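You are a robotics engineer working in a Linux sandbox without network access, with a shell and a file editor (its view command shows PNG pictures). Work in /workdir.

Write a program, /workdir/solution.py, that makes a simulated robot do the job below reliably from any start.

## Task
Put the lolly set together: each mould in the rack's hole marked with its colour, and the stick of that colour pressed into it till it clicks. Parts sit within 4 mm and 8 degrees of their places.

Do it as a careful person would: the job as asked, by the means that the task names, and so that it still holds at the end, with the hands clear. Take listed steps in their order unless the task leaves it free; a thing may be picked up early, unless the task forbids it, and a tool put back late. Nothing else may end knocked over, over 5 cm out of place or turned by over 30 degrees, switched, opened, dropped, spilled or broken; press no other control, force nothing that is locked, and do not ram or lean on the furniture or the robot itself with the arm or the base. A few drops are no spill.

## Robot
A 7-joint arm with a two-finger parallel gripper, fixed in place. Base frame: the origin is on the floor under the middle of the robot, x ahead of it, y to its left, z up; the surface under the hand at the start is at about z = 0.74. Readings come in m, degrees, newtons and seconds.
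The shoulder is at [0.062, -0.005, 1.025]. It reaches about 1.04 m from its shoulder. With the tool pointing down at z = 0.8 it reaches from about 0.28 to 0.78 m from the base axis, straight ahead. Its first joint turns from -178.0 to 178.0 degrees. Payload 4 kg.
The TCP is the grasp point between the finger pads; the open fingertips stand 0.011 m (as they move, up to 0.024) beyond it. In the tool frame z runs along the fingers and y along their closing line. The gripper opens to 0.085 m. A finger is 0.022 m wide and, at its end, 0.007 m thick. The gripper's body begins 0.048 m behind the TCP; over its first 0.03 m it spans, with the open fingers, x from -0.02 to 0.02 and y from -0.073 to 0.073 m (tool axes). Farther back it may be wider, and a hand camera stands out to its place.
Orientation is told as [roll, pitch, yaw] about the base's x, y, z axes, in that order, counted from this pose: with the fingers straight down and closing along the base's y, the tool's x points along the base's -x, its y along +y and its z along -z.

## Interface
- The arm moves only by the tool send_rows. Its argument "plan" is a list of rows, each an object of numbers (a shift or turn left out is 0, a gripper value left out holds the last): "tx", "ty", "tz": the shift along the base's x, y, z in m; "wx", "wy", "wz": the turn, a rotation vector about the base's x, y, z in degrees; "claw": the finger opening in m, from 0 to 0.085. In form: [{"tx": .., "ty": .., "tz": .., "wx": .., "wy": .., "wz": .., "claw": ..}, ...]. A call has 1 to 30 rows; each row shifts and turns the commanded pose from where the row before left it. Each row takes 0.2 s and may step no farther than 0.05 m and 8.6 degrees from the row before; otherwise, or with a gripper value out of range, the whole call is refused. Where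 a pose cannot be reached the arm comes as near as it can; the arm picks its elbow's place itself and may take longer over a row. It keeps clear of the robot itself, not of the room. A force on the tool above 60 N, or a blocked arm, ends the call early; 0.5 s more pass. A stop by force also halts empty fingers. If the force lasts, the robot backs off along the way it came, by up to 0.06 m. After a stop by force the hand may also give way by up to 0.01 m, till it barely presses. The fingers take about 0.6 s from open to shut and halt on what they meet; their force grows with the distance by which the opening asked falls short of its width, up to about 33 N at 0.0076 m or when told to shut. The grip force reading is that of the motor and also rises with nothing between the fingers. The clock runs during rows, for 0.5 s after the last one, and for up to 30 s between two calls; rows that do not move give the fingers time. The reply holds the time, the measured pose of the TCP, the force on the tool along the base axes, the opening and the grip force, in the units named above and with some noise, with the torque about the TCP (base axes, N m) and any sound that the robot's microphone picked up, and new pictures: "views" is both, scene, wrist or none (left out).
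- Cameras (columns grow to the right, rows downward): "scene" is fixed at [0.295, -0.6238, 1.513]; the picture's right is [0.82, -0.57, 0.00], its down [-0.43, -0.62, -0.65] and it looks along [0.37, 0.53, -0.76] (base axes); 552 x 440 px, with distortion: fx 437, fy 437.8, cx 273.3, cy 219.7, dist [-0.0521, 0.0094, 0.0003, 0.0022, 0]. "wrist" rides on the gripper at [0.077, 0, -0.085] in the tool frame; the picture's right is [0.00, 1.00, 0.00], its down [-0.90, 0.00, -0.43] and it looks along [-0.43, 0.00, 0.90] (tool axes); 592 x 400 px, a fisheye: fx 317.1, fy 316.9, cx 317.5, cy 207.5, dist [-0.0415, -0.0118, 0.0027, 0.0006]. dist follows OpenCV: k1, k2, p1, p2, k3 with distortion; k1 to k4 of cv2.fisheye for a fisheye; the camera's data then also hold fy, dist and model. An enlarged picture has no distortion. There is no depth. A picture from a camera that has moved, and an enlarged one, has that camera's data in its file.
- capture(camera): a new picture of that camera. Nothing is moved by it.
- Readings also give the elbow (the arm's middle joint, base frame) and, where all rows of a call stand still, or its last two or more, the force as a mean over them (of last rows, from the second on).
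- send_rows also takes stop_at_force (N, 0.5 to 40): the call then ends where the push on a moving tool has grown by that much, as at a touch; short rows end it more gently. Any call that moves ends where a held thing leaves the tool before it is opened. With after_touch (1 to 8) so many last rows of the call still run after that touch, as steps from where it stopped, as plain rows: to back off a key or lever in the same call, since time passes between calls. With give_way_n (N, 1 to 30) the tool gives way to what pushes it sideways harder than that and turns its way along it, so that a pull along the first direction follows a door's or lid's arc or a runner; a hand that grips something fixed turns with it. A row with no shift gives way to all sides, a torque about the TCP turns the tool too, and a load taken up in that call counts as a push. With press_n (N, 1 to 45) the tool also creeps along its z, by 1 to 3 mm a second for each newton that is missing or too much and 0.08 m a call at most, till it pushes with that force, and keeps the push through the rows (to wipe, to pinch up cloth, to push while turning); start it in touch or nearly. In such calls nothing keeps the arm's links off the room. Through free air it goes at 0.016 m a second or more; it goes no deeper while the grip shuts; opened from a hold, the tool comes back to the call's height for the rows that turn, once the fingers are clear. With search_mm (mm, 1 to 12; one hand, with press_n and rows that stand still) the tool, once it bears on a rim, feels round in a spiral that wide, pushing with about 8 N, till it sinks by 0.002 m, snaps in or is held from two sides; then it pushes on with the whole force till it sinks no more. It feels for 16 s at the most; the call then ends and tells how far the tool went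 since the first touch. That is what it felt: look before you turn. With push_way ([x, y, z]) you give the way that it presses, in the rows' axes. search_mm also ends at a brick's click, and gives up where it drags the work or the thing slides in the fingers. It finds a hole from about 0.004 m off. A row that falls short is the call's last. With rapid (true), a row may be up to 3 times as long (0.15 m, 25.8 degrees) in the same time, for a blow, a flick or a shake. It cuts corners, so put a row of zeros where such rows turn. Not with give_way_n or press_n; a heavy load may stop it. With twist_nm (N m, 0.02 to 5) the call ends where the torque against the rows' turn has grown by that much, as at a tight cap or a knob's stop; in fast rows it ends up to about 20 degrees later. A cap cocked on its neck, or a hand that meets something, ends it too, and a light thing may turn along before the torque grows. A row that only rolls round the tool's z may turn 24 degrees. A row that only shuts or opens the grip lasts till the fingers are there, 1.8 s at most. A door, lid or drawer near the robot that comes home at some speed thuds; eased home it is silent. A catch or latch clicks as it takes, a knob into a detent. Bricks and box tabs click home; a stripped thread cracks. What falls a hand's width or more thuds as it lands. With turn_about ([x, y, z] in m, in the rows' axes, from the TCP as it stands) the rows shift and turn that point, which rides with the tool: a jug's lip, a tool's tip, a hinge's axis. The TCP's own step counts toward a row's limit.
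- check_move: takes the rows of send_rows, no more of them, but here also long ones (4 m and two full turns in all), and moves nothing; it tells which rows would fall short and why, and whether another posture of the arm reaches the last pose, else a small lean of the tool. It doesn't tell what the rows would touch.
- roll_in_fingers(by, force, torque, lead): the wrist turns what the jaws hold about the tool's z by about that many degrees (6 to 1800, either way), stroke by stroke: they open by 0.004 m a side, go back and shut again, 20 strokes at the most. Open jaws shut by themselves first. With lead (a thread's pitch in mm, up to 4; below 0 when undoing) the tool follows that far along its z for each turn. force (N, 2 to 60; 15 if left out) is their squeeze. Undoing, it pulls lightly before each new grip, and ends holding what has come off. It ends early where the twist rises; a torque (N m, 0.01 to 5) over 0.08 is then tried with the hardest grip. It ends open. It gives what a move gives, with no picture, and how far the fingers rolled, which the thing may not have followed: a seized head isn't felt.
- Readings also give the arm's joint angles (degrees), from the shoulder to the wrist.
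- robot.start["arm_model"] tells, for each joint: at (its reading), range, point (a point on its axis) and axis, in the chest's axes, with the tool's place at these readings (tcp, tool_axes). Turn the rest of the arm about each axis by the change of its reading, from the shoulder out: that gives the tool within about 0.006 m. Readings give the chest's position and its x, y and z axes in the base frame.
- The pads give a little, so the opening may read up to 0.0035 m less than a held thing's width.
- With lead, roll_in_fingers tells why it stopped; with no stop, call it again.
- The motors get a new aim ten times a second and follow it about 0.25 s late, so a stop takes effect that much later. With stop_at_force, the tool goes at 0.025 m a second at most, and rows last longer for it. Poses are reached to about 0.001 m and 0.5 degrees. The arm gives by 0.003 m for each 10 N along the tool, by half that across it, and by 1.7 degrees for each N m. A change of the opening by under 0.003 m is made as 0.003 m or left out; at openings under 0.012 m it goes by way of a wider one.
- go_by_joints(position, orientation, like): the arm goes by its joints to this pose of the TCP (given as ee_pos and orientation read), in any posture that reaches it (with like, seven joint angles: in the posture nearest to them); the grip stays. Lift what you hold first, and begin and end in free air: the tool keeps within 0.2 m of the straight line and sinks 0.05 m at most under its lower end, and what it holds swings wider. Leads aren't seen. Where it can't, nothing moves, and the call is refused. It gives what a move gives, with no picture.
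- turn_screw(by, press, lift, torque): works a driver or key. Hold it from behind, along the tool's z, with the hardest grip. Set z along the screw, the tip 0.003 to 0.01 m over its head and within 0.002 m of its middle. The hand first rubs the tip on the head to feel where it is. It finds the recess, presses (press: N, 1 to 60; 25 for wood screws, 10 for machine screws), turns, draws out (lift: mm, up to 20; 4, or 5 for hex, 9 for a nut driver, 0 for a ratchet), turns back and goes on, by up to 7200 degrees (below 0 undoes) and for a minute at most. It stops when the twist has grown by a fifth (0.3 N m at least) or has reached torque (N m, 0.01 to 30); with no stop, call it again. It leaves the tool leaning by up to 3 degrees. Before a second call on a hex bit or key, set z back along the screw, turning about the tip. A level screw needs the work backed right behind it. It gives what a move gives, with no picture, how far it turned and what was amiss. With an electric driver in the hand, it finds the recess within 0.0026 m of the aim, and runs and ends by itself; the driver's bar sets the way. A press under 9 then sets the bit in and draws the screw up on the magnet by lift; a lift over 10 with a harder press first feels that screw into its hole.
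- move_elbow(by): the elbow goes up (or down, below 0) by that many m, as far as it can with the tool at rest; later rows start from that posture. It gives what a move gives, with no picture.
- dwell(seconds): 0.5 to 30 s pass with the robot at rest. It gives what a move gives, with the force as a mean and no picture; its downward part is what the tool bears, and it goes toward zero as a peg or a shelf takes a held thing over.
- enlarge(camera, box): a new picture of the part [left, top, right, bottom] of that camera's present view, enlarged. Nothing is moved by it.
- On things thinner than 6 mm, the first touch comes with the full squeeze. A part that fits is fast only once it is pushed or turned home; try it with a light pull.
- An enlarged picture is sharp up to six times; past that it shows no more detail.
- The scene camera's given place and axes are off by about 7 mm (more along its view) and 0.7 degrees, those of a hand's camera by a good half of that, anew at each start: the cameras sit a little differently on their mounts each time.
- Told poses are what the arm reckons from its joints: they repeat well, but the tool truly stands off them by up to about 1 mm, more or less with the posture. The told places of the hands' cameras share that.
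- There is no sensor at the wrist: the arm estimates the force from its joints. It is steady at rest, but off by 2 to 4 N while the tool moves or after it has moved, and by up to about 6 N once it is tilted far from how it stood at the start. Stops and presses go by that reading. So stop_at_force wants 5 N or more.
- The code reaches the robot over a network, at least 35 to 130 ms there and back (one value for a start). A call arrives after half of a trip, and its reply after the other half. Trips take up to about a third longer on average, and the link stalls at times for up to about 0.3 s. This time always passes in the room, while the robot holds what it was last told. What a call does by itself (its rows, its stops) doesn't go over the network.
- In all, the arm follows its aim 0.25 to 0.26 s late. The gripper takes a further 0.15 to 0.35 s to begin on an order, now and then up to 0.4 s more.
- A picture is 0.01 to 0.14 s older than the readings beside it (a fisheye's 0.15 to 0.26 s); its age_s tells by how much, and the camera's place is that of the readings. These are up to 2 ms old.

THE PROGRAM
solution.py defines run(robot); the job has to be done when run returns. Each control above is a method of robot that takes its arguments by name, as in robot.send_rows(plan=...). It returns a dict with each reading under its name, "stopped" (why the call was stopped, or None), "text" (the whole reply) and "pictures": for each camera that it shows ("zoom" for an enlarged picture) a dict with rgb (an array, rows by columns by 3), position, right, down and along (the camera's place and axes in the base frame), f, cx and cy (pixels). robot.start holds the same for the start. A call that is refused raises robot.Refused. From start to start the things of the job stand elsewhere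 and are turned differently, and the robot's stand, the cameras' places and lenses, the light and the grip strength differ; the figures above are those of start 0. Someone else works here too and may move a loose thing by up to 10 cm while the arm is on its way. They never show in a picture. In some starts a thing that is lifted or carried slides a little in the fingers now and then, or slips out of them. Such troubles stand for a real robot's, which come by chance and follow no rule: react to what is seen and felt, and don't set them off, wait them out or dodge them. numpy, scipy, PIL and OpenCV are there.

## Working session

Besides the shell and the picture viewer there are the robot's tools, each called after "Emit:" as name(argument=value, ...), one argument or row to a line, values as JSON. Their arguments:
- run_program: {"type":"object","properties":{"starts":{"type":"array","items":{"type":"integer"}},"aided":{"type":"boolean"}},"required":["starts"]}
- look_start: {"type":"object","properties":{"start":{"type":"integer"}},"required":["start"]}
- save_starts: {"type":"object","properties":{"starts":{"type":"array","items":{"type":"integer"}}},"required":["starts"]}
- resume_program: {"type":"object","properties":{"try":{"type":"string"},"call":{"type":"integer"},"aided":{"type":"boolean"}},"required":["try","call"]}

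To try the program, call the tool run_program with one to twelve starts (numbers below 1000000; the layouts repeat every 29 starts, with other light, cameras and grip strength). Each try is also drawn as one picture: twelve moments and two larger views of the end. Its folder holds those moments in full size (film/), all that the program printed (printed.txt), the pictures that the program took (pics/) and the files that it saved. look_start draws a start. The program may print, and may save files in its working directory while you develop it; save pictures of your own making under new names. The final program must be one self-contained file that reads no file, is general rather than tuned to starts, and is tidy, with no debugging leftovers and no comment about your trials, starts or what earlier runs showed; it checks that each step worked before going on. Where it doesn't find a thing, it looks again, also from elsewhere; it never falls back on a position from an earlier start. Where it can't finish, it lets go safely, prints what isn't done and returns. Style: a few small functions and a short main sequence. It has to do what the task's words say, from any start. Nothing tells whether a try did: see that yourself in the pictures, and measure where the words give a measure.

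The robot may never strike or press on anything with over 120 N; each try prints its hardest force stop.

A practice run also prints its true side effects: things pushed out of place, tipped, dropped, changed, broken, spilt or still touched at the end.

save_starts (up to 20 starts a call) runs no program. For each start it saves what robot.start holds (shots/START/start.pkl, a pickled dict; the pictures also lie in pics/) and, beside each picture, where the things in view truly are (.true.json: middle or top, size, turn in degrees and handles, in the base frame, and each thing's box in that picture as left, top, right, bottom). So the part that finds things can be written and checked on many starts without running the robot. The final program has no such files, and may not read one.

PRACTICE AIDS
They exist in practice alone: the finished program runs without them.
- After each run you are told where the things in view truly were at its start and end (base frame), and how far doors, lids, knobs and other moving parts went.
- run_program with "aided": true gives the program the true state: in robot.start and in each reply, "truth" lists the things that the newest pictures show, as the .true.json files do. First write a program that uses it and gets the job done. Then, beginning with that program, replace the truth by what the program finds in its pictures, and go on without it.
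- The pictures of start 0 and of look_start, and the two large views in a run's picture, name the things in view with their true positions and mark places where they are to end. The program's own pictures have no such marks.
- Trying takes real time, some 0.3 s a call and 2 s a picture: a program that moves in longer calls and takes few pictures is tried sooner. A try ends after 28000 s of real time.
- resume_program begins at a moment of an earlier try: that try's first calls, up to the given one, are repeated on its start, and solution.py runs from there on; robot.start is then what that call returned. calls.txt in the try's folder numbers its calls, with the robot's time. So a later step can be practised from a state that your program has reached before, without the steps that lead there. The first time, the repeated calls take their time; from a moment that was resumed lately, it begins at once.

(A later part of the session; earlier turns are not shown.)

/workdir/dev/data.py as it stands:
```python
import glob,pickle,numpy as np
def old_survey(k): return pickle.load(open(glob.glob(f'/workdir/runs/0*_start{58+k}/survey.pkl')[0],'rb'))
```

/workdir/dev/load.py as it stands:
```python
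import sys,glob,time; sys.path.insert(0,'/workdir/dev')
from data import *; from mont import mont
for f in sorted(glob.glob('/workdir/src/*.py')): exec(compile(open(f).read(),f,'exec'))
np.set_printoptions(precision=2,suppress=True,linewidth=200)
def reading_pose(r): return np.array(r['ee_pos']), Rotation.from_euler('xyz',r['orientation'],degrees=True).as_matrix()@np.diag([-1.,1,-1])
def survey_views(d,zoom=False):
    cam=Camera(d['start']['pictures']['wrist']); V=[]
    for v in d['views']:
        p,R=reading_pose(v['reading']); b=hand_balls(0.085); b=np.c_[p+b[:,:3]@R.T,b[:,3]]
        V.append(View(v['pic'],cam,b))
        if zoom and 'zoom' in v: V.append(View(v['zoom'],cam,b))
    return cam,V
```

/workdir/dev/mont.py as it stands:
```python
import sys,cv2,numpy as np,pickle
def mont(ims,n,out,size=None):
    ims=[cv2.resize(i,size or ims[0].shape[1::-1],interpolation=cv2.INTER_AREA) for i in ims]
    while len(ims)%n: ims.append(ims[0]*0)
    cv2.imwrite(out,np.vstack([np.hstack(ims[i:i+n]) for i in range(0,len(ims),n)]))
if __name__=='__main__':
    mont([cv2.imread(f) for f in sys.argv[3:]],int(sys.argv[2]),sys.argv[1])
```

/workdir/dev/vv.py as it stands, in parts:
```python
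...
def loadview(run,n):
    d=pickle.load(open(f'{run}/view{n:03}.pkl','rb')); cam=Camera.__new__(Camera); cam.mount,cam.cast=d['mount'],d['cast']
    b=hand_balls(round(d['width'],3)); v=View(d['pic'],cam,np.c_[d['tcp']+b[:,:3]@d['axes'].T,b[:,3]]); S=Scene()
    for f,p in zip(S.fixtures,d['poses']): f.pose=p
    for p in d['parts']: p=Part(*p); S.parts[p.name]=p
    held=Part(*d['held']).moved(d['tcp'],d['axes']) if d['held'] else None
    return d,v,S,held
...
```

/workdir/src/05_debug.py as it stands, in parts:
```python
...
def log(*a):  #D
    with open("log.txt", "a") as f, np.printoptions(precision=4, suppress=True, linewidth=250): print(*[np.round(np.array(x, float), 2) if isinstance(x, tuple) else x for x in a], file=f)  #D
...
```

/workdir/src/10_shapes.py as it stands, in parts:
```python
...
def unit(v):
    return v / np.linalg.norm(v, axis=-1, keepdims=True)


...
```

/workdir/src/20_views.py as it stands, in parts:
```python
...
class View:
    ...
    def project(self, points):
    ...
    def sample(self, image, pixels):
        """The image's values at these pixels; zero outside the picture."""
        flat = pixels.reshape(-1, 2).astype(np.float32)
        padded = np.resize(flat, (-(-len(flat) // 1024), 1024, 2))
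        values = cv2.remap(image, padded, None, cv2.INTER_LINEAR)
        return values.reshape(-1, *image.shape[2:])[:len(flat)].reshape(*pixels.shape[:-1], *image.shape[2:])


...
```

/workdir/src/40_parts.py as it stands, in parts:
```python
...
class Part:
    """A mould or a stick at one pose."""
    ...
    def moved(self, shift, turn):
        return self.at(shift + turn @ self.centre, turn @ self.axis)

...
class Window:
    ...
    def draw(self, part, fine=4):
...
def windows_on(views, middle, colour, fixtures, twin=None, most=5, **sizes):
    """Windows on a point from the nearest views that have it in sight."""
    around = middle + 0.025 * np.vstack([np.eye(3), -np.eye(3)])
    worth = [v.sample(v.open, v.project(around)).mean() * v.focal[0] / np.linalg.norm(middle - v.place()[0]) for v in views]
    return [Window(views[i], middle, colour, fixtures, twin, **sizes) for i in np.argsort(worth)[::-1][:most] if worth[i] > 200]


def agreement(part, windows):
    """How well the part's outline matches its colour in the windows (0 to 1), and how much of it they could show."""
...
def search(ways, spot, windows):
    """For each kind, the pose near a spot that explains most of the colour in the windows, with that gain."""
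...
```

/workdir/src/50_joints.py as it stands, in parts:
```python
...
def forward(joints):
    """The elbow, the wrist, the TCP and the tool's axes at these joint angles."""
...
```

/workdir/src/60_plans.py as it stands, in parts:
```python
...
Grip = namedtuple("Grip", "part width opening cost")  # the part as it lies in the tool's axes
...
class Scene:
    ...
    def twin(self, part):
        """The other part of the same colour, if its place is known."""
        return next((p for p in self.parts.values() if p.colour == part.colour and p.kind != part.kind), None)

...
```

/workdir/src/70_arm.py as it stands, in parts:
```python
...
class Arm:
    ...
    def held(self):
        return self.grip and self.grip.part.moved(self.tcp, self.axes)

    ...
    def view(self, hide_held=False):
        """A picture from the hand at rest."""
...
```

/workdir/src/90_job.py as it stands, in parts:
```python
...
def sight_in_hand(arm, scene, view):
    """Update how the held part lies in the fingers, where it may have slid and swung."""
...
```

```bash
cd /workdir; cut -c1-220 runs/015*/log.txt
```

```text
   > 0.0 [0.4344 0.151  1.0993] [-0.1, 0.0, 0.0] F [0.0, 0.0, 0.0] w 0.0851 0.0 [-21.  24. -66.  81.  22.  89. 137.] 
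['stopped', 'text', 'time_s', 'ee_pos', 'orientation', 'wrist_force', 'wrist_torque', 'gripper_width', 'gripper_force', 'joint angles', 'elbow', 'chest position', 'chest axes', 'pictures', 'arm_model']
GO far1 ok  [-21.  24. -66.  81.  22.  89. 137.] [ 75.  -8.   0. 121.   0.  30.   0.] [ 74.  -8.  -0. 121.   0.  30.   0.] None
GO J1 BAD [ 74.  -8.  -0. 121.   0.  30.   0.] [110  -8   0 121   0  30   0]  it found no way there; nothing moved
GO J1 ok  [ 74.  -8.  -0. 121.   0.  30.   0.] [100  -8   0 121   0  30   0] [ 98.  -8.  -1. 121.  -1.  30.   2.] None
GO J1 ok  [ 98.  -8.  -1. 121.  -1.  30.   2.] [ 90  -8   0 121   0  30   0] [ 92.  -8.   2. 121.   0.  30.   0.] None
GO J1 ok  [ 92.  -8.   2. 121.   0.  30.   0.] [100  -8   0 121   0  30   0] [ 96.  -8.  -3. 121.  -2.  30.   2.] None
GO J1 BAD [ 96.  -8.  -3. 121.  -2.  30.   2.] [110  -8   0 121   0  30   0]  it found no way there; nothing moved
GO nolike BAD [ 96.  -8.  -3. 121.  -2.  30.   2.] [110  -8   0 121   0  30   0]  it found no way there; nothing moved
GO far1 ok  [ 96.  -8.  -3. 121.  -2.  30.   2.] [45.  0.  0. 90.  0. 50.  0.] [56. -0. 11. 90.  0. 50.  0.] None
GO far1 ok  [56. -0. 11. 90.  0. 50.  0.] [ 23.  35.   2.  59. 106. -30. -85.] [ 24.  35.   5.  59. 103. -31. -84.] None
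GO direct ok  [ 24.  35.   5.  59. 103. -31. -84.] [ 46.  33.   1.  62.  72.  25. -99.] [ 46.  33.   2.  62.  72.  24. -99.] None
GO far1 ok  [ 46.  33.   2.  62.  72.  24. -99.] [ 77.   0.   7. 119.  76.  20.  23.] [ 68.   0.  -2. 119.  75.  20.  24.] None
GO direct ok  [ 68.   0.  -2. 119.  75.  20.  24.] [ 28.   4.   4. 113.  82. -33. -13.] [ 29.   4.   5. 113.  82. -33. -14.] None
GO far1 ok  [ 29.   4.   5. 113.  82. -33. -14.] [ 39.  -4. -19. 123.  55.  41. -48.] [ 45.  -4. -14. 123.  56.  41. -49.] None
GO direct ok  [ 45.  -4. -14. 123.  56.  41. -49.] [ 18.  -4.  -9. 114. 102.  -9. -16.] [ 21.  -4.  -6. 114.  99.  -9. -13.] None
GO far1 ok  [ 21.  -4.  -6. 114.  99.  -9. -13.] [ 18.  26.   1.  64. -68.  21.  91.] [ 16.  26.  -2.  64. -66.  20.  90.] None
GO direct ok  [ 16.  26.  -2.  64. -66.  20.  90.] [  43.   29.    6.   62. -106.  -33.   77.] [  41.   29.    3.   62. -104.  -34.   76.] None
```

```bash
cd /workdir; cat > dev/t7.py <<'EOF'
from load import *
import re
def nums(s): return np.array([float(x) for x in re.findall(r'-?\d+\.?\d*',s)])
seen=set(); R=[]
for run in sorted(glob.glob('runs/014*')):
    L=open(run+'/log.txt').read().split('\n'); cur=None
    for i,l in enumerate(L):
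        if l.startswith('   >'): cur=nums(re.search(r' w \S+ \S+ \[(.*?)\]',l).group(1))
        if l.startswith('  go'):
            g=nums(l); bad=L[i+1].startswith('SETBACK the arm stopped')
            key=(tuple((cur/8).round()),tuple((g/8).round()))
            if key in seen: continue
            seen.add(key); e,w,t,a=forward(np.linspace(cur,g,21)); dip=min(t[0,2],t[-1,2])-t[:,2].min()
            d=unit(t[-1]-t[0]); off=np.linalg.norm(np.cross(t-t[0],d),axis=1).max()
            R.append((bad,dip,off,t[:,0].max(),t[:,2].min(),run[-3:]))
for r in R:
    if r[0]: print('BAD',np.round(r[1:5],3),r[5])
G=np.array([r[1:5] for r in R if not r[0]]); print(np.sort(G[:,0])[-6:]*1e3,np.sort(G[:,1])[-6:],np.sort(G[:,2])[-6:])
EOF
python3 dev/t7.py; ls runs/015*/film
```

```text
BAD [0.   0.01 0.67 0.98] 116
BAD [0.   0.01 0.67 0.98] 116
BAD [0.   0.05 0.91 1.07] 116
BAD [0.   0.05 0.91 1.05] 116
BAD [0.   0.02 0.66 0.99] 116
BAD [0.   0.02 0.66 0.99] 116
BAD [0.   0.02 0.65 0.99] 116
BAD [0.   0.02 0.61 0.98] 116
BAD [0.   0.02 0.62 0.99] 116
BAD [0.   0.02 0.65 0.99] 116
BAD [0.   0.02 0.62 0.99] 116
BAD [0.   0.05 0.66 0.99] 116
BAD [0.   0.06 0.67 0.99] 116
BAD [0.   0.05 0.67 0.99] 116
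BAD [0.   0.02 0.61 0.98] 116
BAD [0.01 0.03 0.66 0.9 ] 119
BAD [0.   0.04 0.67 0.95] 119
BAD [0.   0.04 0.7  1.14] 119
BAD [0.   0.02 0.17 1.07] 122
BAD [0.   0.03 0.17 1.07] 122
BAD [0.   0.02 0.63 0.89] 136
BAD [0.   0.05 0.95 1.06] 136
BAD [0.   0.04 0.95 1.05] 136
BAD [0.   0.05 0.95 1.06] 136
BAD [0.   0.06 0.91 1.06] 136
[10.   10.27 10.28 10.56 10.66 17.98] [0.06 0.06 0.06 0.06 0.07 0.07] [0.92 0.92 0.92 0.92 0.92 0.95]
00_0s.png
01_8s.png
02_8s.png
03_15s.png
04_21s.png
05_21s.png
06_32s.png
07_32s.png
08_40s.png
09_52s.png
10_52s.png
11_56s.png
```

View /workdir/runs/015_start122/film.png

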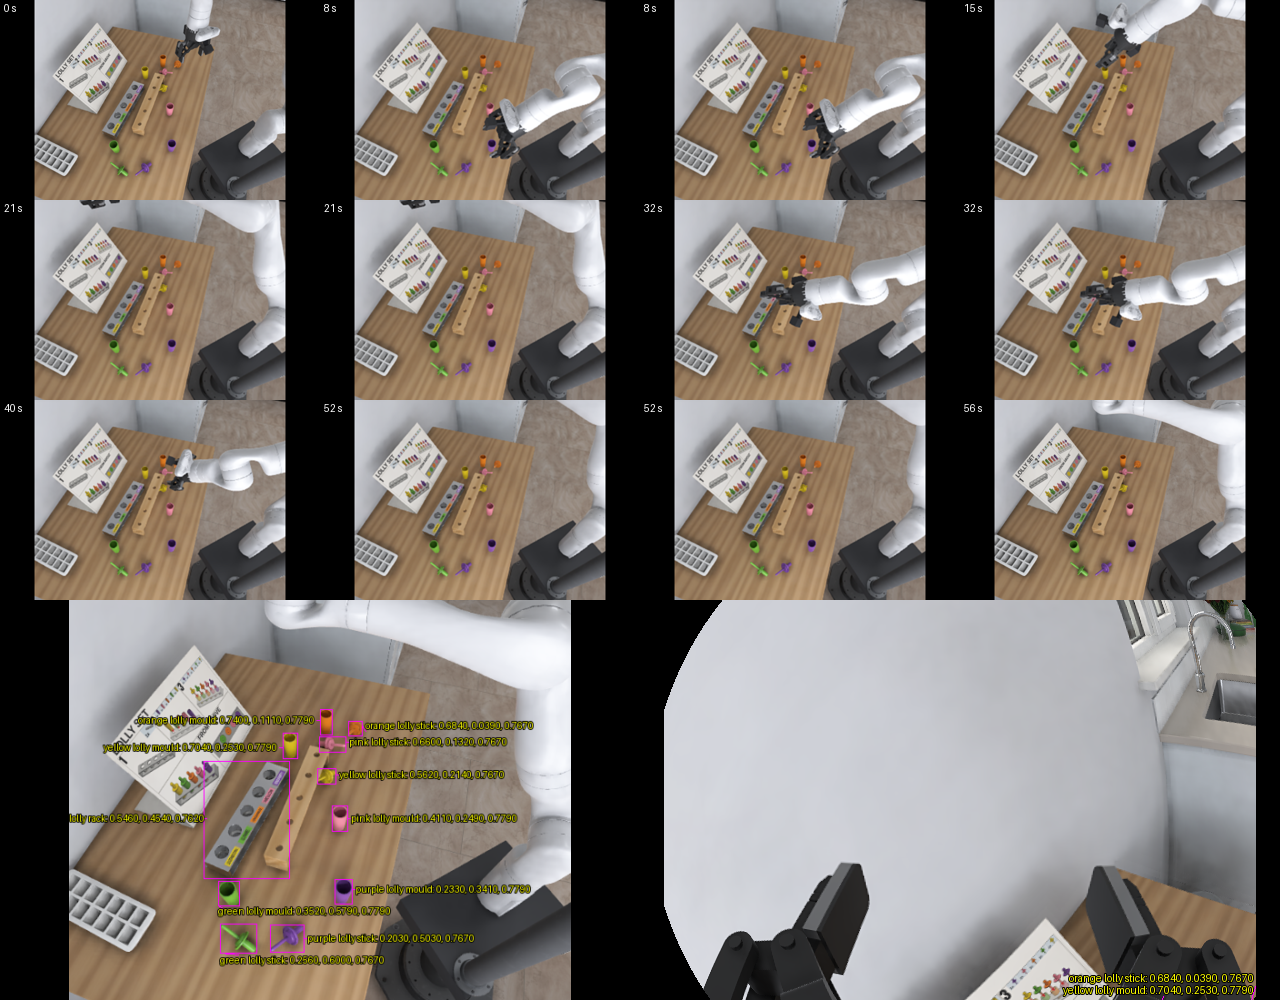

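```bash
cd /workdir; cat > dev/t7.py <<'EOF'
from load import *
import re
from scipy.spatial.transform import Slerp
def nums(s): return np.array([float(x) for x in re.findall(r'-?\d+\.?\d*',s)])
seen=set(); R=[]
for run in sorted(glob.glob('runs/014*')):
    L=open(run+'/log.txt').read().split('\n'); cur=None
    for i,l in enumerate(L):
        if l.startswith('   >'): m=re.search(r' w (\S+) (\S+) \[(.*?)\]',l); cur=nums(m.group(3)); held=float(m.group(2))>10 and float(m.group(1))>.002
        if l.startswith('  go'):
            g=nums(l); bad=L[i+1].startswith('SETBACK the arm stopped')
            key=(tuple((cur/8).round()),tuple((g/8).round()),held)
            if key in seen or not (held or bad): continue
            seen.add(key); e,w,t,a=forward(np.linspace(cur,g,21)); Rr=Rotation.from_matrix(a)
            sl=Slerp([0,1],Rr[[0,-1]])(np.linspace(0,1,21)); dev=np.degrees((Rr*sl.inv()).magnitude()).max()
            up=a[:,2,:]; ang=lambda u,v:np.degrees(np.arccos(np.clip(u@v,-1,1)))
            R.append((bad,dev,ang(up[0],up[-1]),ang(up,up[0]).max(),np.degrees((Rr[0]*Rr[-1].inv()).magnitude()),np.degrees(np.arccos(-a[0,2,2])),np.degrees(np.arccos(-a[-1,2,2])),np.degrees(np.arccos(-a[:,2,2])).min(),np.degrees(np.arccos(-a[:,2,2])).max(),held,cur[5]*g[5]<0,int(run[-3:])))
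print('bad dev tiltchange maxtiltchange turn lean0 lean1 leanmin leanmax held cross')
for r in R:
    if r[0] or r[-2] or r[2]>30: print(np.round(np.array(r,float)).astype(int))
EOF
python3 dev/t7.py
```

```text
bad dev tiltchange maxtiltchange turn lean0 lean1 leanmin leanmax held cross
[  0   1  40  40  40  45  38  37  45   1   0 116]
[  0   1  32  32  33  38  46  38  46   1   1 116]
[  0   1  36  36  36  57  70  57  70   1   0 116]
[  0   5  61  61  99  37  24  14  37   1   0 116]
[  1   7  25  25  40  38  64  38  64   1   1 116]
[  1   7  25  25  41  38  63  38  63   1   1 116]
[  0   5  34  34  52  31  63  31  63   1   0 116]
[  1   3  23  23  53  63  67  63  70   1   1 116]
[  0   7  37  37  41   6  43   6  43   1   0 116]
[  0   4  34  34  53  31  63  31  63   1   0 116]
[  1   4  24  24  53  62  66  62  70   1   1 116]
[  1   7  25  25  40  39  65  39  65   1   1 116]
[  1   7  26  26  40  39  65  39  65   1   1 116]
[  1   7  25  25  39  39  64  39  64   1   1 116]
[  0   3  31  31  50  37   6   6  37   1   0 116]
[  0   6  38  38  48   6  43   6  43   1   0 116]
[  1   7  33  33  41  38  66  38  66   1   1 116]
[  1   7  33  33  40  39  66  39  66   1   1 116]
[  0   6  38  38  48   5  43   5  43   1   0 116]
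[  1   7  25  25  39  40  64  40  64   1   1 116]
[  1   7  34  34  42  39  66  39  66   1   1 116]
[  1  14  35  35  53  39  60  39  66   1   1 116]
[  1  14  34  35  52  39  60  39  66   1   1 116]
[  1  14  35  35  54  39  60  39  66   1   1 116]
[  1   7  34  34  42  39  66  39  66   1   1 116]
[  0   1  38  38  41  45  43  41  45   1   0 119]
[  0   0  32  32  35  43  47  43  47   1   1 119]
[  0   1  40  40  41  56  70  56  70   1   0 119]
[  0   0  37  37  37  37  33  30  37   1   0 119]
[  0   1  33  33  33  33  47  33  47   1   0 119]
[  0   2  29  29  29  47  64  47  64   1   1 119]
[  0   1  36  36  36  63  78  63  78   1   0 119]
[  0   9  58  58  68  59  30  30  59   1   0 119]
[  0   3  35  35  40  30  35  29  35   1   0 119]
[  0   8  58  58  64  46  37  34  46   1   0 119]
[  0   8  68  68  72  38  74  38  74   1   0 119]
[  0   7  49  49  53  50   5   5  50   1   0 119]
[  0   3  35  35  37   5  36   5  36   1   0 119]
[  0   8  59  59  64  45  37  34  45   1   0 119]
[  0   3  35  35  38   6  34   6  34   1   0 119]
[  0   1  59  59  70  82  38  38  82   1   0 119]
[  0   1  57  57  65  38  24  17  38   1   0 119]
[  0   3  31  31  49  37   6   6  37   1   0 119]
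[  0   8  59  59  63  45  39  35  45   1   0 119]
[  0   8  67  67  71  39  74  39  74   1   0 119]
[  0   7  48  48  52  51   6   6  51   1   0 119]
[  0   7  58  58  63  44  39  34  44   1   0 119]
[  0   7  54  54  62  54  27  27  54   1   0 119]
[  0   6  52  52  58  54  26  26  54   1   0 119]
[  0   7  53  53  63  48  30  29  48   1   0 119]
[  0   9  71  71  75  31  71  31  71   1   0 119]
[  0   1  33  33  37  46  38  38  46   1   0 119]
[  1   2  61  61  72  38  51  36  51   1   1 119]
[  0   3  39  39  50  35  24  24  35   1   0 119]
[  0   6  38  38  61  39  74  39  74   1   0 119]
[  0   1  21  21  30  74  80  74  80   1   1 119]
[  0   5  31  31  45  73  47  47  73   1   0 119]
[  1   9  41  41  48  73  32  32  73   1   1 119]
[  1   5  23  23  33  73  58  58  73   1   1 119]
[  0   2  45  45  66  37  64  37  64   1   0 122]
[  0   2  50  50  65  64  85  64  85   1   0 122]
[  0   2  49  49  64  85  89  85  90   1   0 122]
[  0   2  40  40  60  90  78  78  90   1   0 122]
[  0   2  36  36  64  38  51  38  51   1   0 122]
[  0   2  47  47  63  51  64  51  64   1   0 122]
[  0   2  55  55  63  64  78  64  78   1   0 122]
[  0   1  33  33  72  34  26  26  34   1   0 122]
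[  0   1  33  33  73   5  27   4  27   1   0 122]
[  0   8  61  61  89  37  24  16  37   1   0 122]
[  1   0   0   0  35  37  37  37  37   1   0 122]
[  1   1  13  13  39  24  37  24  37   0   0 122]
[  1   0   0   0  35  37  37  37  37   0   0 122]
[  0   7  71  71  74  44  35  23  44   1   0 136]
[  0   6  49  49  81  35  66  35  66   1   1 136]
[  1   5  18  18  64  28  45  28  45   1   1 136]
[  1   4  25  25  53  65  65  65  70   1   1 136]
[  1   3  24  24  52  66  64  64  70   1   1 136]
[  0   4   8   9  34  47  53  47  53   1   1 136]
[  1   4  24  24  51  65  65  65  71   1   1 136]
[  1   9   5  11  22  65  68  65  75   1   1 136]/workdir/dev/t7.py:17: RuntimeWarning: invalid value encountered in arccos
  R.append((bad,dev,ang(up[0],up[-1]),ang(up,up[0]).max(),np.degrees((Rr[0]*Rr[-1].inv()).magnitude()),np.degrees(np.arccos(-a[0,2,2])),np.degrees(np.arccos(-a[-1,2,2])),np.degrees(np.arccos(-a[:,2,2])).min(),np.degrees(np.arccos(-a[:,2,2])).max(),held,cur[5]*g[5]<0,int(run[-3:])))
```

```bash
cd /workdir; for s in 116 119 122 136; do echo == $s; awk '/^  view/{v=$2} /^fixture /{gsub(/[\[\]]/,""); if($4<0.42 || ($5*$5+$6*$6)>6) print v,$0}' runs/014_start$s/log.txt | head -12; done; echo; cat runs/014_start*/log.txt | awk '/^stray/{print int($3)}' | sort -n | tail -12 | tr '\n' ' '
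cat > dev/inhand.py <<'EOF'
"""in-hand estimate vs truth"""
from vv import *
import re
for run in sorted(glob.glob('runs/'+sys.argv[1]+'*')):
    n=0
    for l in open(run+'/log.txt'):
        if l.startswith('  view'): n=int(l.split()[1])
        if l.startswith('inhand'):
            x=np.array([float(v) for v in re.findall(r'-?\d+\.?\d*',l)]); 
            try: d=pickle.load(open(f'{run}/view{n:03}.pkl','rb'))
            except FileNotFoundError: continue
            T={t['name']:t for t in d['truth'] or []}; t=T.get(f"{d['held'][0]} lolly {d['held'][1]}")
            if t is None or (len(sys.argv)>2 and d['held'][1]!=sys.argv[2]): continue
            c=(np.array(t['centre'])-d['tcp'])@d['axes']*1e3; nom=d['axes']@x[6:9]; tl=lambda a:np.degrees(np.arccos(np.clip(-a[2],-1,1)))
            print(run[-3:],n,d['held'][0][:3],d['held'][1][0],'b%4.0f'%np.degrees(np.arctan2(x[6],x[8])),'true-nom',(c-x[:3]).round(0),'%3.0f'%(t['tilt']-tl(nom)),'true-est',(c-x[3:6]).round(0),'%3.0f'%(t['tilt']-tl(x[17:20])),x[12:14])
EOF
python3 dev/inhand.py 014 stick
```

```text
== 116
32 fixture rack 0.56 0.28  3.0384 -1.8715  0.3008
33 fixture rack 0.6  0.29 -42.6105  32.3108  -8.9335
33 fixture drainer 0.32 0.55 -13.4272  25.6654   4.7619
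36 fixture rack 0.56 0.31  1.9686 -2.5624 -0.1821
36 fixture drainer 0.78 0.29   1.2803 -26.5963  -0.1203
37 fixture rack 0.35 0.4   10.6893 -23.2581   2.1115
37 fixture drainer 0.41 0.45  -8.0596  30.2124 -12.8132
38 fixture drainer 0.64 0.15 -6.6586  0.2082 -0.4576
== 119
14 fixture rack 0.58 0.38  0.8301  0.2051 -0.0513
34 fixture rack 0.37 0.39 0.3524 1.7025 0.5641
38 fixture rack 0.38 0.34 -0.6772 -0.1172 -0.107 
43 fixture rack 0.37 0.33 -0.8141  3.9507  0.0209
48 fixture rack 0.36 0.38 -0.9019  2.1227 -0.1587
53 fixture rack 0.37 0.34 -0.9478  4.8025  0.4955
69 fixture rack 0.37 0.33 -1.4592  1.2451 -0.2004
74 fixture rack 0.36 0.33 -0.727   4.4998 -0.4194
79 fixture rack 0.37 0.33 -0.9116 -0.6431  0.1045
84 fixture rack 0.37 0.35 -0.8021  0.2165 -0.1862
== 122
18 fixture rack 0.7  0.38  0.1806 -0.7079 -0.1483
28 fixture rack 0.31 0.48  0.4784  3.3842 -0.9084
35 fixture rack 0.32 0.32   6.7699 -12.2467   0.9682
37 fixture rack 0.49 0.3  -2.1323 -5.9995  1.3591
38 fixture rack 0.66 0.26 -1.1937 -1.8243  0.9559
42 fixture rack 0.38 0.33  2.3162 -1.9858  1.4512
42 fixture drainer 0.58 0.83 2.5451 0.3751 0.1635
43 fixture rack 0.4  0.44 67.5158  6.1392  4.3577
44 fixture rack 0.46 0.18 -9.3666  0.7907  0.8482
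== 136
33 fixture drainer 0.44 0.51  -2.5528 -57.0241  -0.2773
34 fixture drainer 0.36 0.29  3.4089 -2.5966  0.8264

21 31 33 43 68 116 30 pur s b-115 true-nom [-1.  0.  1.]   0 true-est [ 0.  0. -1.]  -0 [0.95 0.98]
116 34 pur s b -70 true-nom [2. 1. 0.]   1 true-est [ 1.  1. -2.]   0 [0.97 0.46]
116 38 pin s b -78 true-nom [ 1.  0. -0.]   0 true-est [ 2.  0. -2.]   2 [0.97 0.54]
119 30 pin s b-115 true-nom [ 1. -0.  1.]  -0 true-est [ 2. -1. -2.]  -2 [0.9  0.92]
119 34 pin s b -70 true-nom [1. 0. 1.]   1 true-est [ 1.  0. -1.]  -0 [0.97 0.35]
119 38 yel s b  78 true-nom [-2.  1. -1.]  -1 true-est [ 9.  0. -5.]  -5 [0.72 0.67]
119 39 yel s b  83 true-nom [ 9. -0. -5.]  -5 true-est [ 1. -0. -4.]  -2 [0.89 0.91]
119 43 yel s b  78 true-nom [-1.  0.  0.]   0 true-est [ 8.  0. -5.]  -2 [0.74 0.69]
119 44 yel s b  81 true-nom [ 9.  0. -5.]  -3 true-est [ 2.  0. -5.]  -1 [0.89 0.93]
119 48 yel s b  78 true-nom [-1.  0. -0.]  -1 true-est [10.  0. -6.]  -6 [0.75 0.67]
119 49 yel s b  84 true-nom [10.  0. -5.]  -5 true-est [ 2.  0. -4.]  -1 [0.9 0.9]
119 53 yel s b  78 true-nom [-1. -0.  0.]  -1 true-est [ 8. -0. -3.]  -4 [0.73 0.66]
119 65 yel s b  82 true-nom [ 8.  0. -3.]  -4 true-est [ 2. -0. -3.]  -2 [0.89 0.92]
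119 69 yel s b  78 true-nom [-1. -0.  0.]  -1 true-est [ 9. -0. -4.]  -6 [0.75 0.69]
119 70 yel s b  84 true-nom [ 9. -0. -4.]  -6 true-est [ 2.  0. -4.]  -1 [0.89 0.94]
119 74 yel s b  78 true-nom [-1.  0.  1.]  -1 true-est [ 9. -0. -4.]  -7 [0.76 0.68]
119 75 yel s b  85 true-nom [ 9.  0. -4.]  -7 true-est [ 2.  1. -5.]  -2 [0.89 0.94]
119 79 yel s b  78 true-nom [-1.  0. -1.]  -1 true-est [10. -0. -4.] -10 [0.74 0.67]
119 80 yel s b  88 true-nom [10.  1. -3.] -10 true-est [ 2.  1. -5.]  -6 [0.85 0.92]
119 84 yel s b  78 true-nom [-1. -0. -0.]   0 true-est [10. -0. -5.]  -5 [0.76 0.68]
119 85 yel s b  84 true-nom [10.  0. -6.]  -6 true-est [ 2.  0. -4.]  -2 [0.89 0.94]
119 89 ora s b-115 true-nom [1. 0. 0.]   0 true-est [ 4. -0. -5.]  -2 [0.8  0.96]
122 30 pur s b -78 true-nom [ 1. -0.  1.]   2 true-est [-0.  0. -1.]   0 [0.96 0.53]
122 35 gre s b  78 true-nom [-0. -0.  0.]   0 true-est [ 7.  0. -1.]  -4 [0.83 0.65]
122 39 yel s b   0 true-nom [4. 5. 6.]   8 true-est [ 3.  3. -4.]   5 [0.69 0.69]
122 40 yel s b-126 true-nom [ 3.  2. -5.]   5 true-est [ 6.  0. -9.]   4 [0.79 0.72]
122 44 yel s b -78 true-nom [ 4. -0. -3.]   0 true-est [ 2. -0. -3.]   4 [0.96 0.52]
136 30 ora s b   0 true-nom [ 0. -0. -2.]   2 true-est [ 1. -1. -5.]   1 [0.93 0.83]
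136 34 gre s b -78 true-nom [3. 0. 0.]   0 true-est [ 2.  0. -0.]   1 [0.96 0.54]
```

```bash
cd /workdir; python3 dev/vv.py 014_start119 38 39 34 && cp dev/a.png dev/b.png; python3 dev/vv.py 014_start116 32 33 38; cp dev/a.png dev/c.png;  python3 dev/vv.py 014_start122 38 39 44; python3 dev/mont.py dev/a.png 1 dev/b.png dev/c.png dev/a.png
```

```text
(no output)
```

View /workdir/dev/a.png

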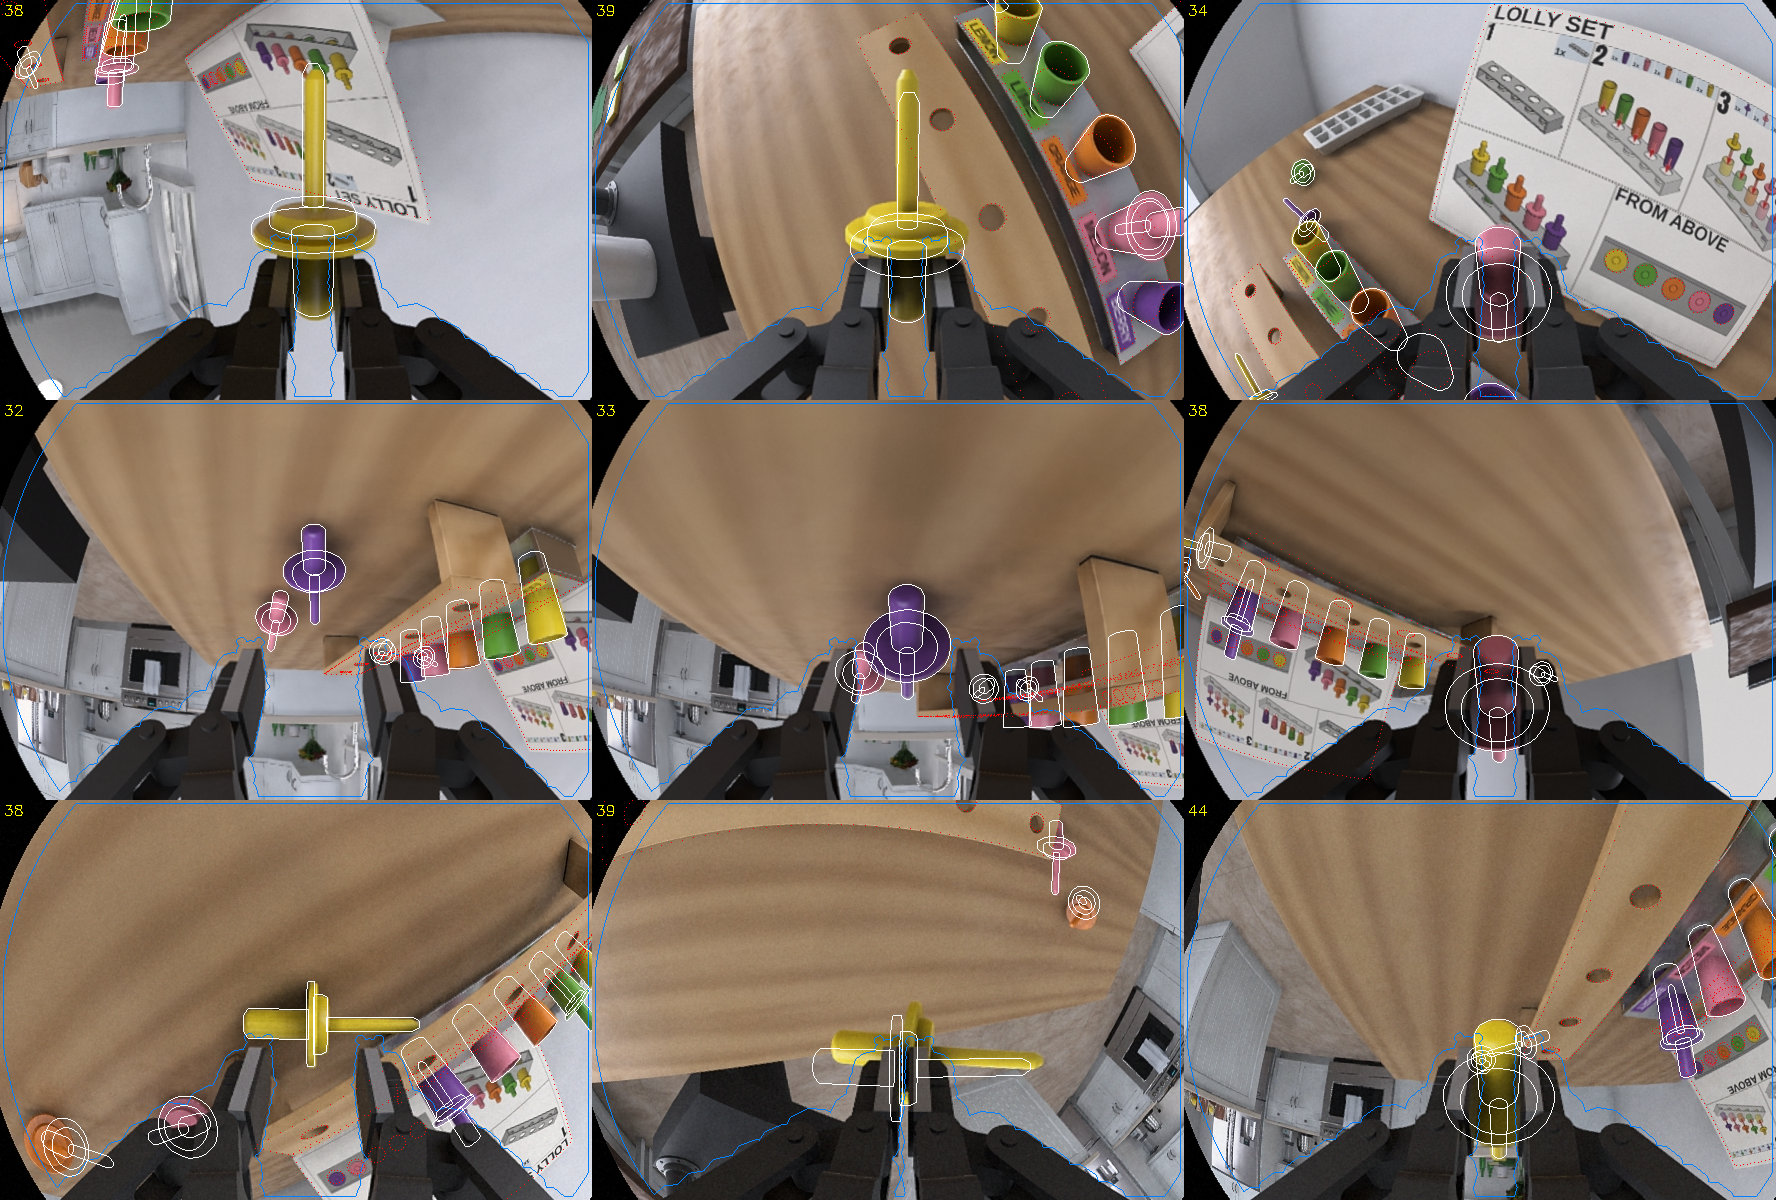

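```bash
cd /workdir; cat > dev/win.py <<'EOF'
"""win.py RUN n n.. : in-hand window, nominal (red) and fit (green)"""
from vv import *
def show(W,parts,view):
    w=W[0]; steps=np.arange(-w.half,w.half+1)*w.cell; mid=w.origin+w.range*w.axes[:,2]
    grid=mid+np.stack(np.meshgrid(steps,steps),-1)@w.axes[:,:2].T; rgb=view.sample(view.rgb,view.project(grid))[...,::-1]
    m=np.dstack([w.seen*255*w.weight+(1-w.weight)*x for x in (160,60,60)]); out=[]
    for im in (rgb,m):
        im=cv2.resize(np.clip(im,0,255).astype(np.uint8),None,fx=3,fy=3,interpolation=cv2.INTER_LINEAR)
        for p,c in zip(parts,((0,0,255),(0,255,0))):
            cs,_=cv2.findContours((cv2.resize(w.draw(p),None,fx=3,fy=3)>.5).astype(np.uint8),cv2.RETR_LIST,cv2.CHAIN_APPROX_NONE); cv2.drawContours(im,cs,-1,c,1)
        out.append(im)
    return np.vstack(out)
class A: pass
def fake(d,S):
    a=A(); a.tcp,a.axes,a.width=d['tcp'],d['axes'],d['width']; a.grip=Grip(Part(*d['held']),0,0,0) if d['held'] else None; a.held=lambda:a.grip and a.grip.part.moved(a.tcp,a.axes); return a
if __name__=='__main__':
    ims=[]
    for arg in sys.argv[1:]:
        r,n=arg.split(':'); d,v,S,held=loadview(glob.glob(f'runs/{r}*')[0],int(n)); a=fake(d,S); sight_in_hand(a,S,v)
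        W=windows_on([v],held.centre,held.colour,S.fixtures,S.twin(held)); ims.append(show(W,[held,a.held()],v)); print(agreement(held,W),agreement(a.held(),W))
    mont(ims,len(ims),'dev/a.png')
EOF
python3 dev/win.py 014_start119:38 014_start122:35 014_start119:89 014_start122:39; rm -f log.txt; sed -n '417,429p;478,496p;536,548p' runs/014_start122/log.txt | cut -c1-210 | grep -v "  rows"
```

```text
(np.float32(0.5478577), np.float32(0.73235863)) (np.float32(0.7175053), np.float32(0.66854495))
(np.float32(0.6595752), np.float32(0.7078343)) (np.float32(0.8264376), np.float32(0.6452523))
(np.float32(0.7570222), np.float32(0.94632137)) (np.float32(0.79865617), np.float32(0.9609055))
(np.float32(0.2126984), np.float32(0.49399203)) (np.float32(0.6913362), np.float32(0.69317806))
   > 346.8 [0.5381 0.1647 0.8214] [27.3, -21.6, 11.5] F [-1.5, 1.8, 1.1] w 0.0346 0.1 [  7.  38.   9. 114. -75.  38. -98.] 
  view 38 cpu 77
fixture rack [0.66 0.26] [-1.1937 -1.8243  0.9559]
fixture drainer [0.72 0.83] [0.4739 1.3198 0.2113]
sight yellow stick [ 1.1259  1.4638 -0.    ] [0.563  0.2144 0.7673] [-0.3409  0.8399  0.4224] [0.89 0.98]
stray orange 43.27340467482191
   > 349.3 [0.5488 0.1889 0.7893] [26.9, -21.2, 11.7] F [-1.8, 1.1, 3.0] w 0.0346 0.0 [  9.  43.   8. 112. -80.  35. -95.] 
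   > 350.7 [0.5493 0.1885 0.7896] [27.0, -21.3, 11.7] F [-2.6, 2.1, 1.7] w 0.0106 27.9 [  9.  43.   8. 112. -80.  35. -95.] 
   > 356.1 [0.5386 0.1698 0.8891] [26.5, -21.7, 11.7] F [-1.5, 2.5, -1.4] w 0.0106 28.0 [  12.   30.   14.  112.  -63.   43. -114.] 
PUT yellow stick False [0.38   0.26   0.7673] [ 0.7342 -0.5316  0.4224] 0.5211228595818426 [ 0.2127 -0.4107 -0.8866]
   > 397.2 [0.3296 0.2995 0.8033] [-0.3, -37.1, -33.7] F [-1.2, -0.4, 0.1] w 0.0399 0.1 [ 76.  43.   3. 112.  47.  49.  34.] 
  view 43 cpu 85
fixture rack [0.4  0.44] [67.5158  6.1392  4.3577]
sight yellow stick [ 0.8879 -0.0975 -0.    ] [0.3833 0.2637 0.7673] [ 0.7539 -0.5033  0.4224] [0.96 1.  ]
   > 399.7 [0.3512 0.2851 0.7708] [-0.3, -37.1, -33.7] F [-1.1, 0.6, -0.7] w 0.0399 0.1 [ 75.  47.   6. 114.  50.  42.  32.] 
   > 401.1 [0.3508 0.2854 0.7708] [-0.3, -37.1, -33.7] F [-0.9, 1.1, -0.8] w 0.016 27.5 [ 75.  47.   6. 114.  50.  42.  32.] 
   > 405.9 [0.3514 0.2847 0.8722] [-0.3, -37.0, -33.7] F [-0.9, 0.4, -3.8] w 0.016 27.9 [ 72.  33.   2. 111.  44.  55.  44.] 
PUT yellow stick False [0.4    0.24   0.7673] [ 0.6966 -0.58    0.4224] 0.6696307699883054 [ 0.4623 -0.385  -0.7988]
  go [64. 36.  0. 97. 40. 64. 52.]
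   > 409.0 [0.4086 0.3114 0.9058] [-0.2, -36.9, -39.4] F [0.1, -0.2, -2.4] w 0.016 27.6 [64. 36. -1. 97. 41. 65. 52.] 
   > 409.8 [0.4085 0.3114 0.9061] [-0.1, -36.9, -39.4] F [0.1, -0.4, -2.5] w 0.016 27.3 [64. 36. -1. 97. 41. 65. 52.] 
  view 44 cpu 87
inhand [-28.8554   0.      26.6334] [-27.6532  -0.1214  27.3267] [-0.9781  0.      0.2079] [-0.9625  0.0006  0.2714] [0.96 0.52] world [0.4382 0.2868 0.9009] [ 0.7208 -0.5919  0.3608]
fixture rack [0.46 0.18] [-9.3666  0.7907  0.8482]
SETBACK the rack or the drainer is not where it was
  go [ 73.  -7.   0. 106.   0.  57.  -0.]
   > 437.4 [0.1754 0.3709 1.111 ] [-0.1, 23.8, -107.4] F [-1.4, 2.8, 0.0] w 0.0156 27.2 [ 74.  -6.   1. 105.   0.  57.   0.] 
   > 438.2 [0.1756 0.3709 1.1109] [-0.1, 23.8, -107.4] F [-1.4, 2.8, -0.1] w 0.0156 27.6 [ 74.  -6.   1. 105.   0.  57.   0.] 
  view 52 cpu 89
  go [ 40.  -7.  -0. 106.   0.  57.  -0.]
   > 440.6 [0.3594 0.2482 1.111 ] [0.2, 24.1, -140.3] F [-3.2, 3.3, 0.1] w 0.0156 27.3 [ 41.  -7.   1. 106.   0.  57.  -0.] 
   > 441.4 [0.3592 0.2485 1.1106] [0.2, 24.1, -140.2] F [-3.2, 3.2, 0.2] w 0.0156 27.8 [ 41.  -7.   1. 106.   0.  57.  -0.] 
  view 53 cpu 89
  go [  7.  -7.  -0. 106.  -0.  57.   0.]
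   > 443.2 [0.4213 0.1424 1.1106] [-0.5, 24.1, -158.7] F [-1.5, 0.6, -0.4] w 0.0 22.4 [ 19.  -6.  -2. 106.  -1.  57.   1.] heard: thud | stopped: the held thing left the tool; the commanded pose is now the meas
SETBACK the yellow stick slipped out of the fingers
```

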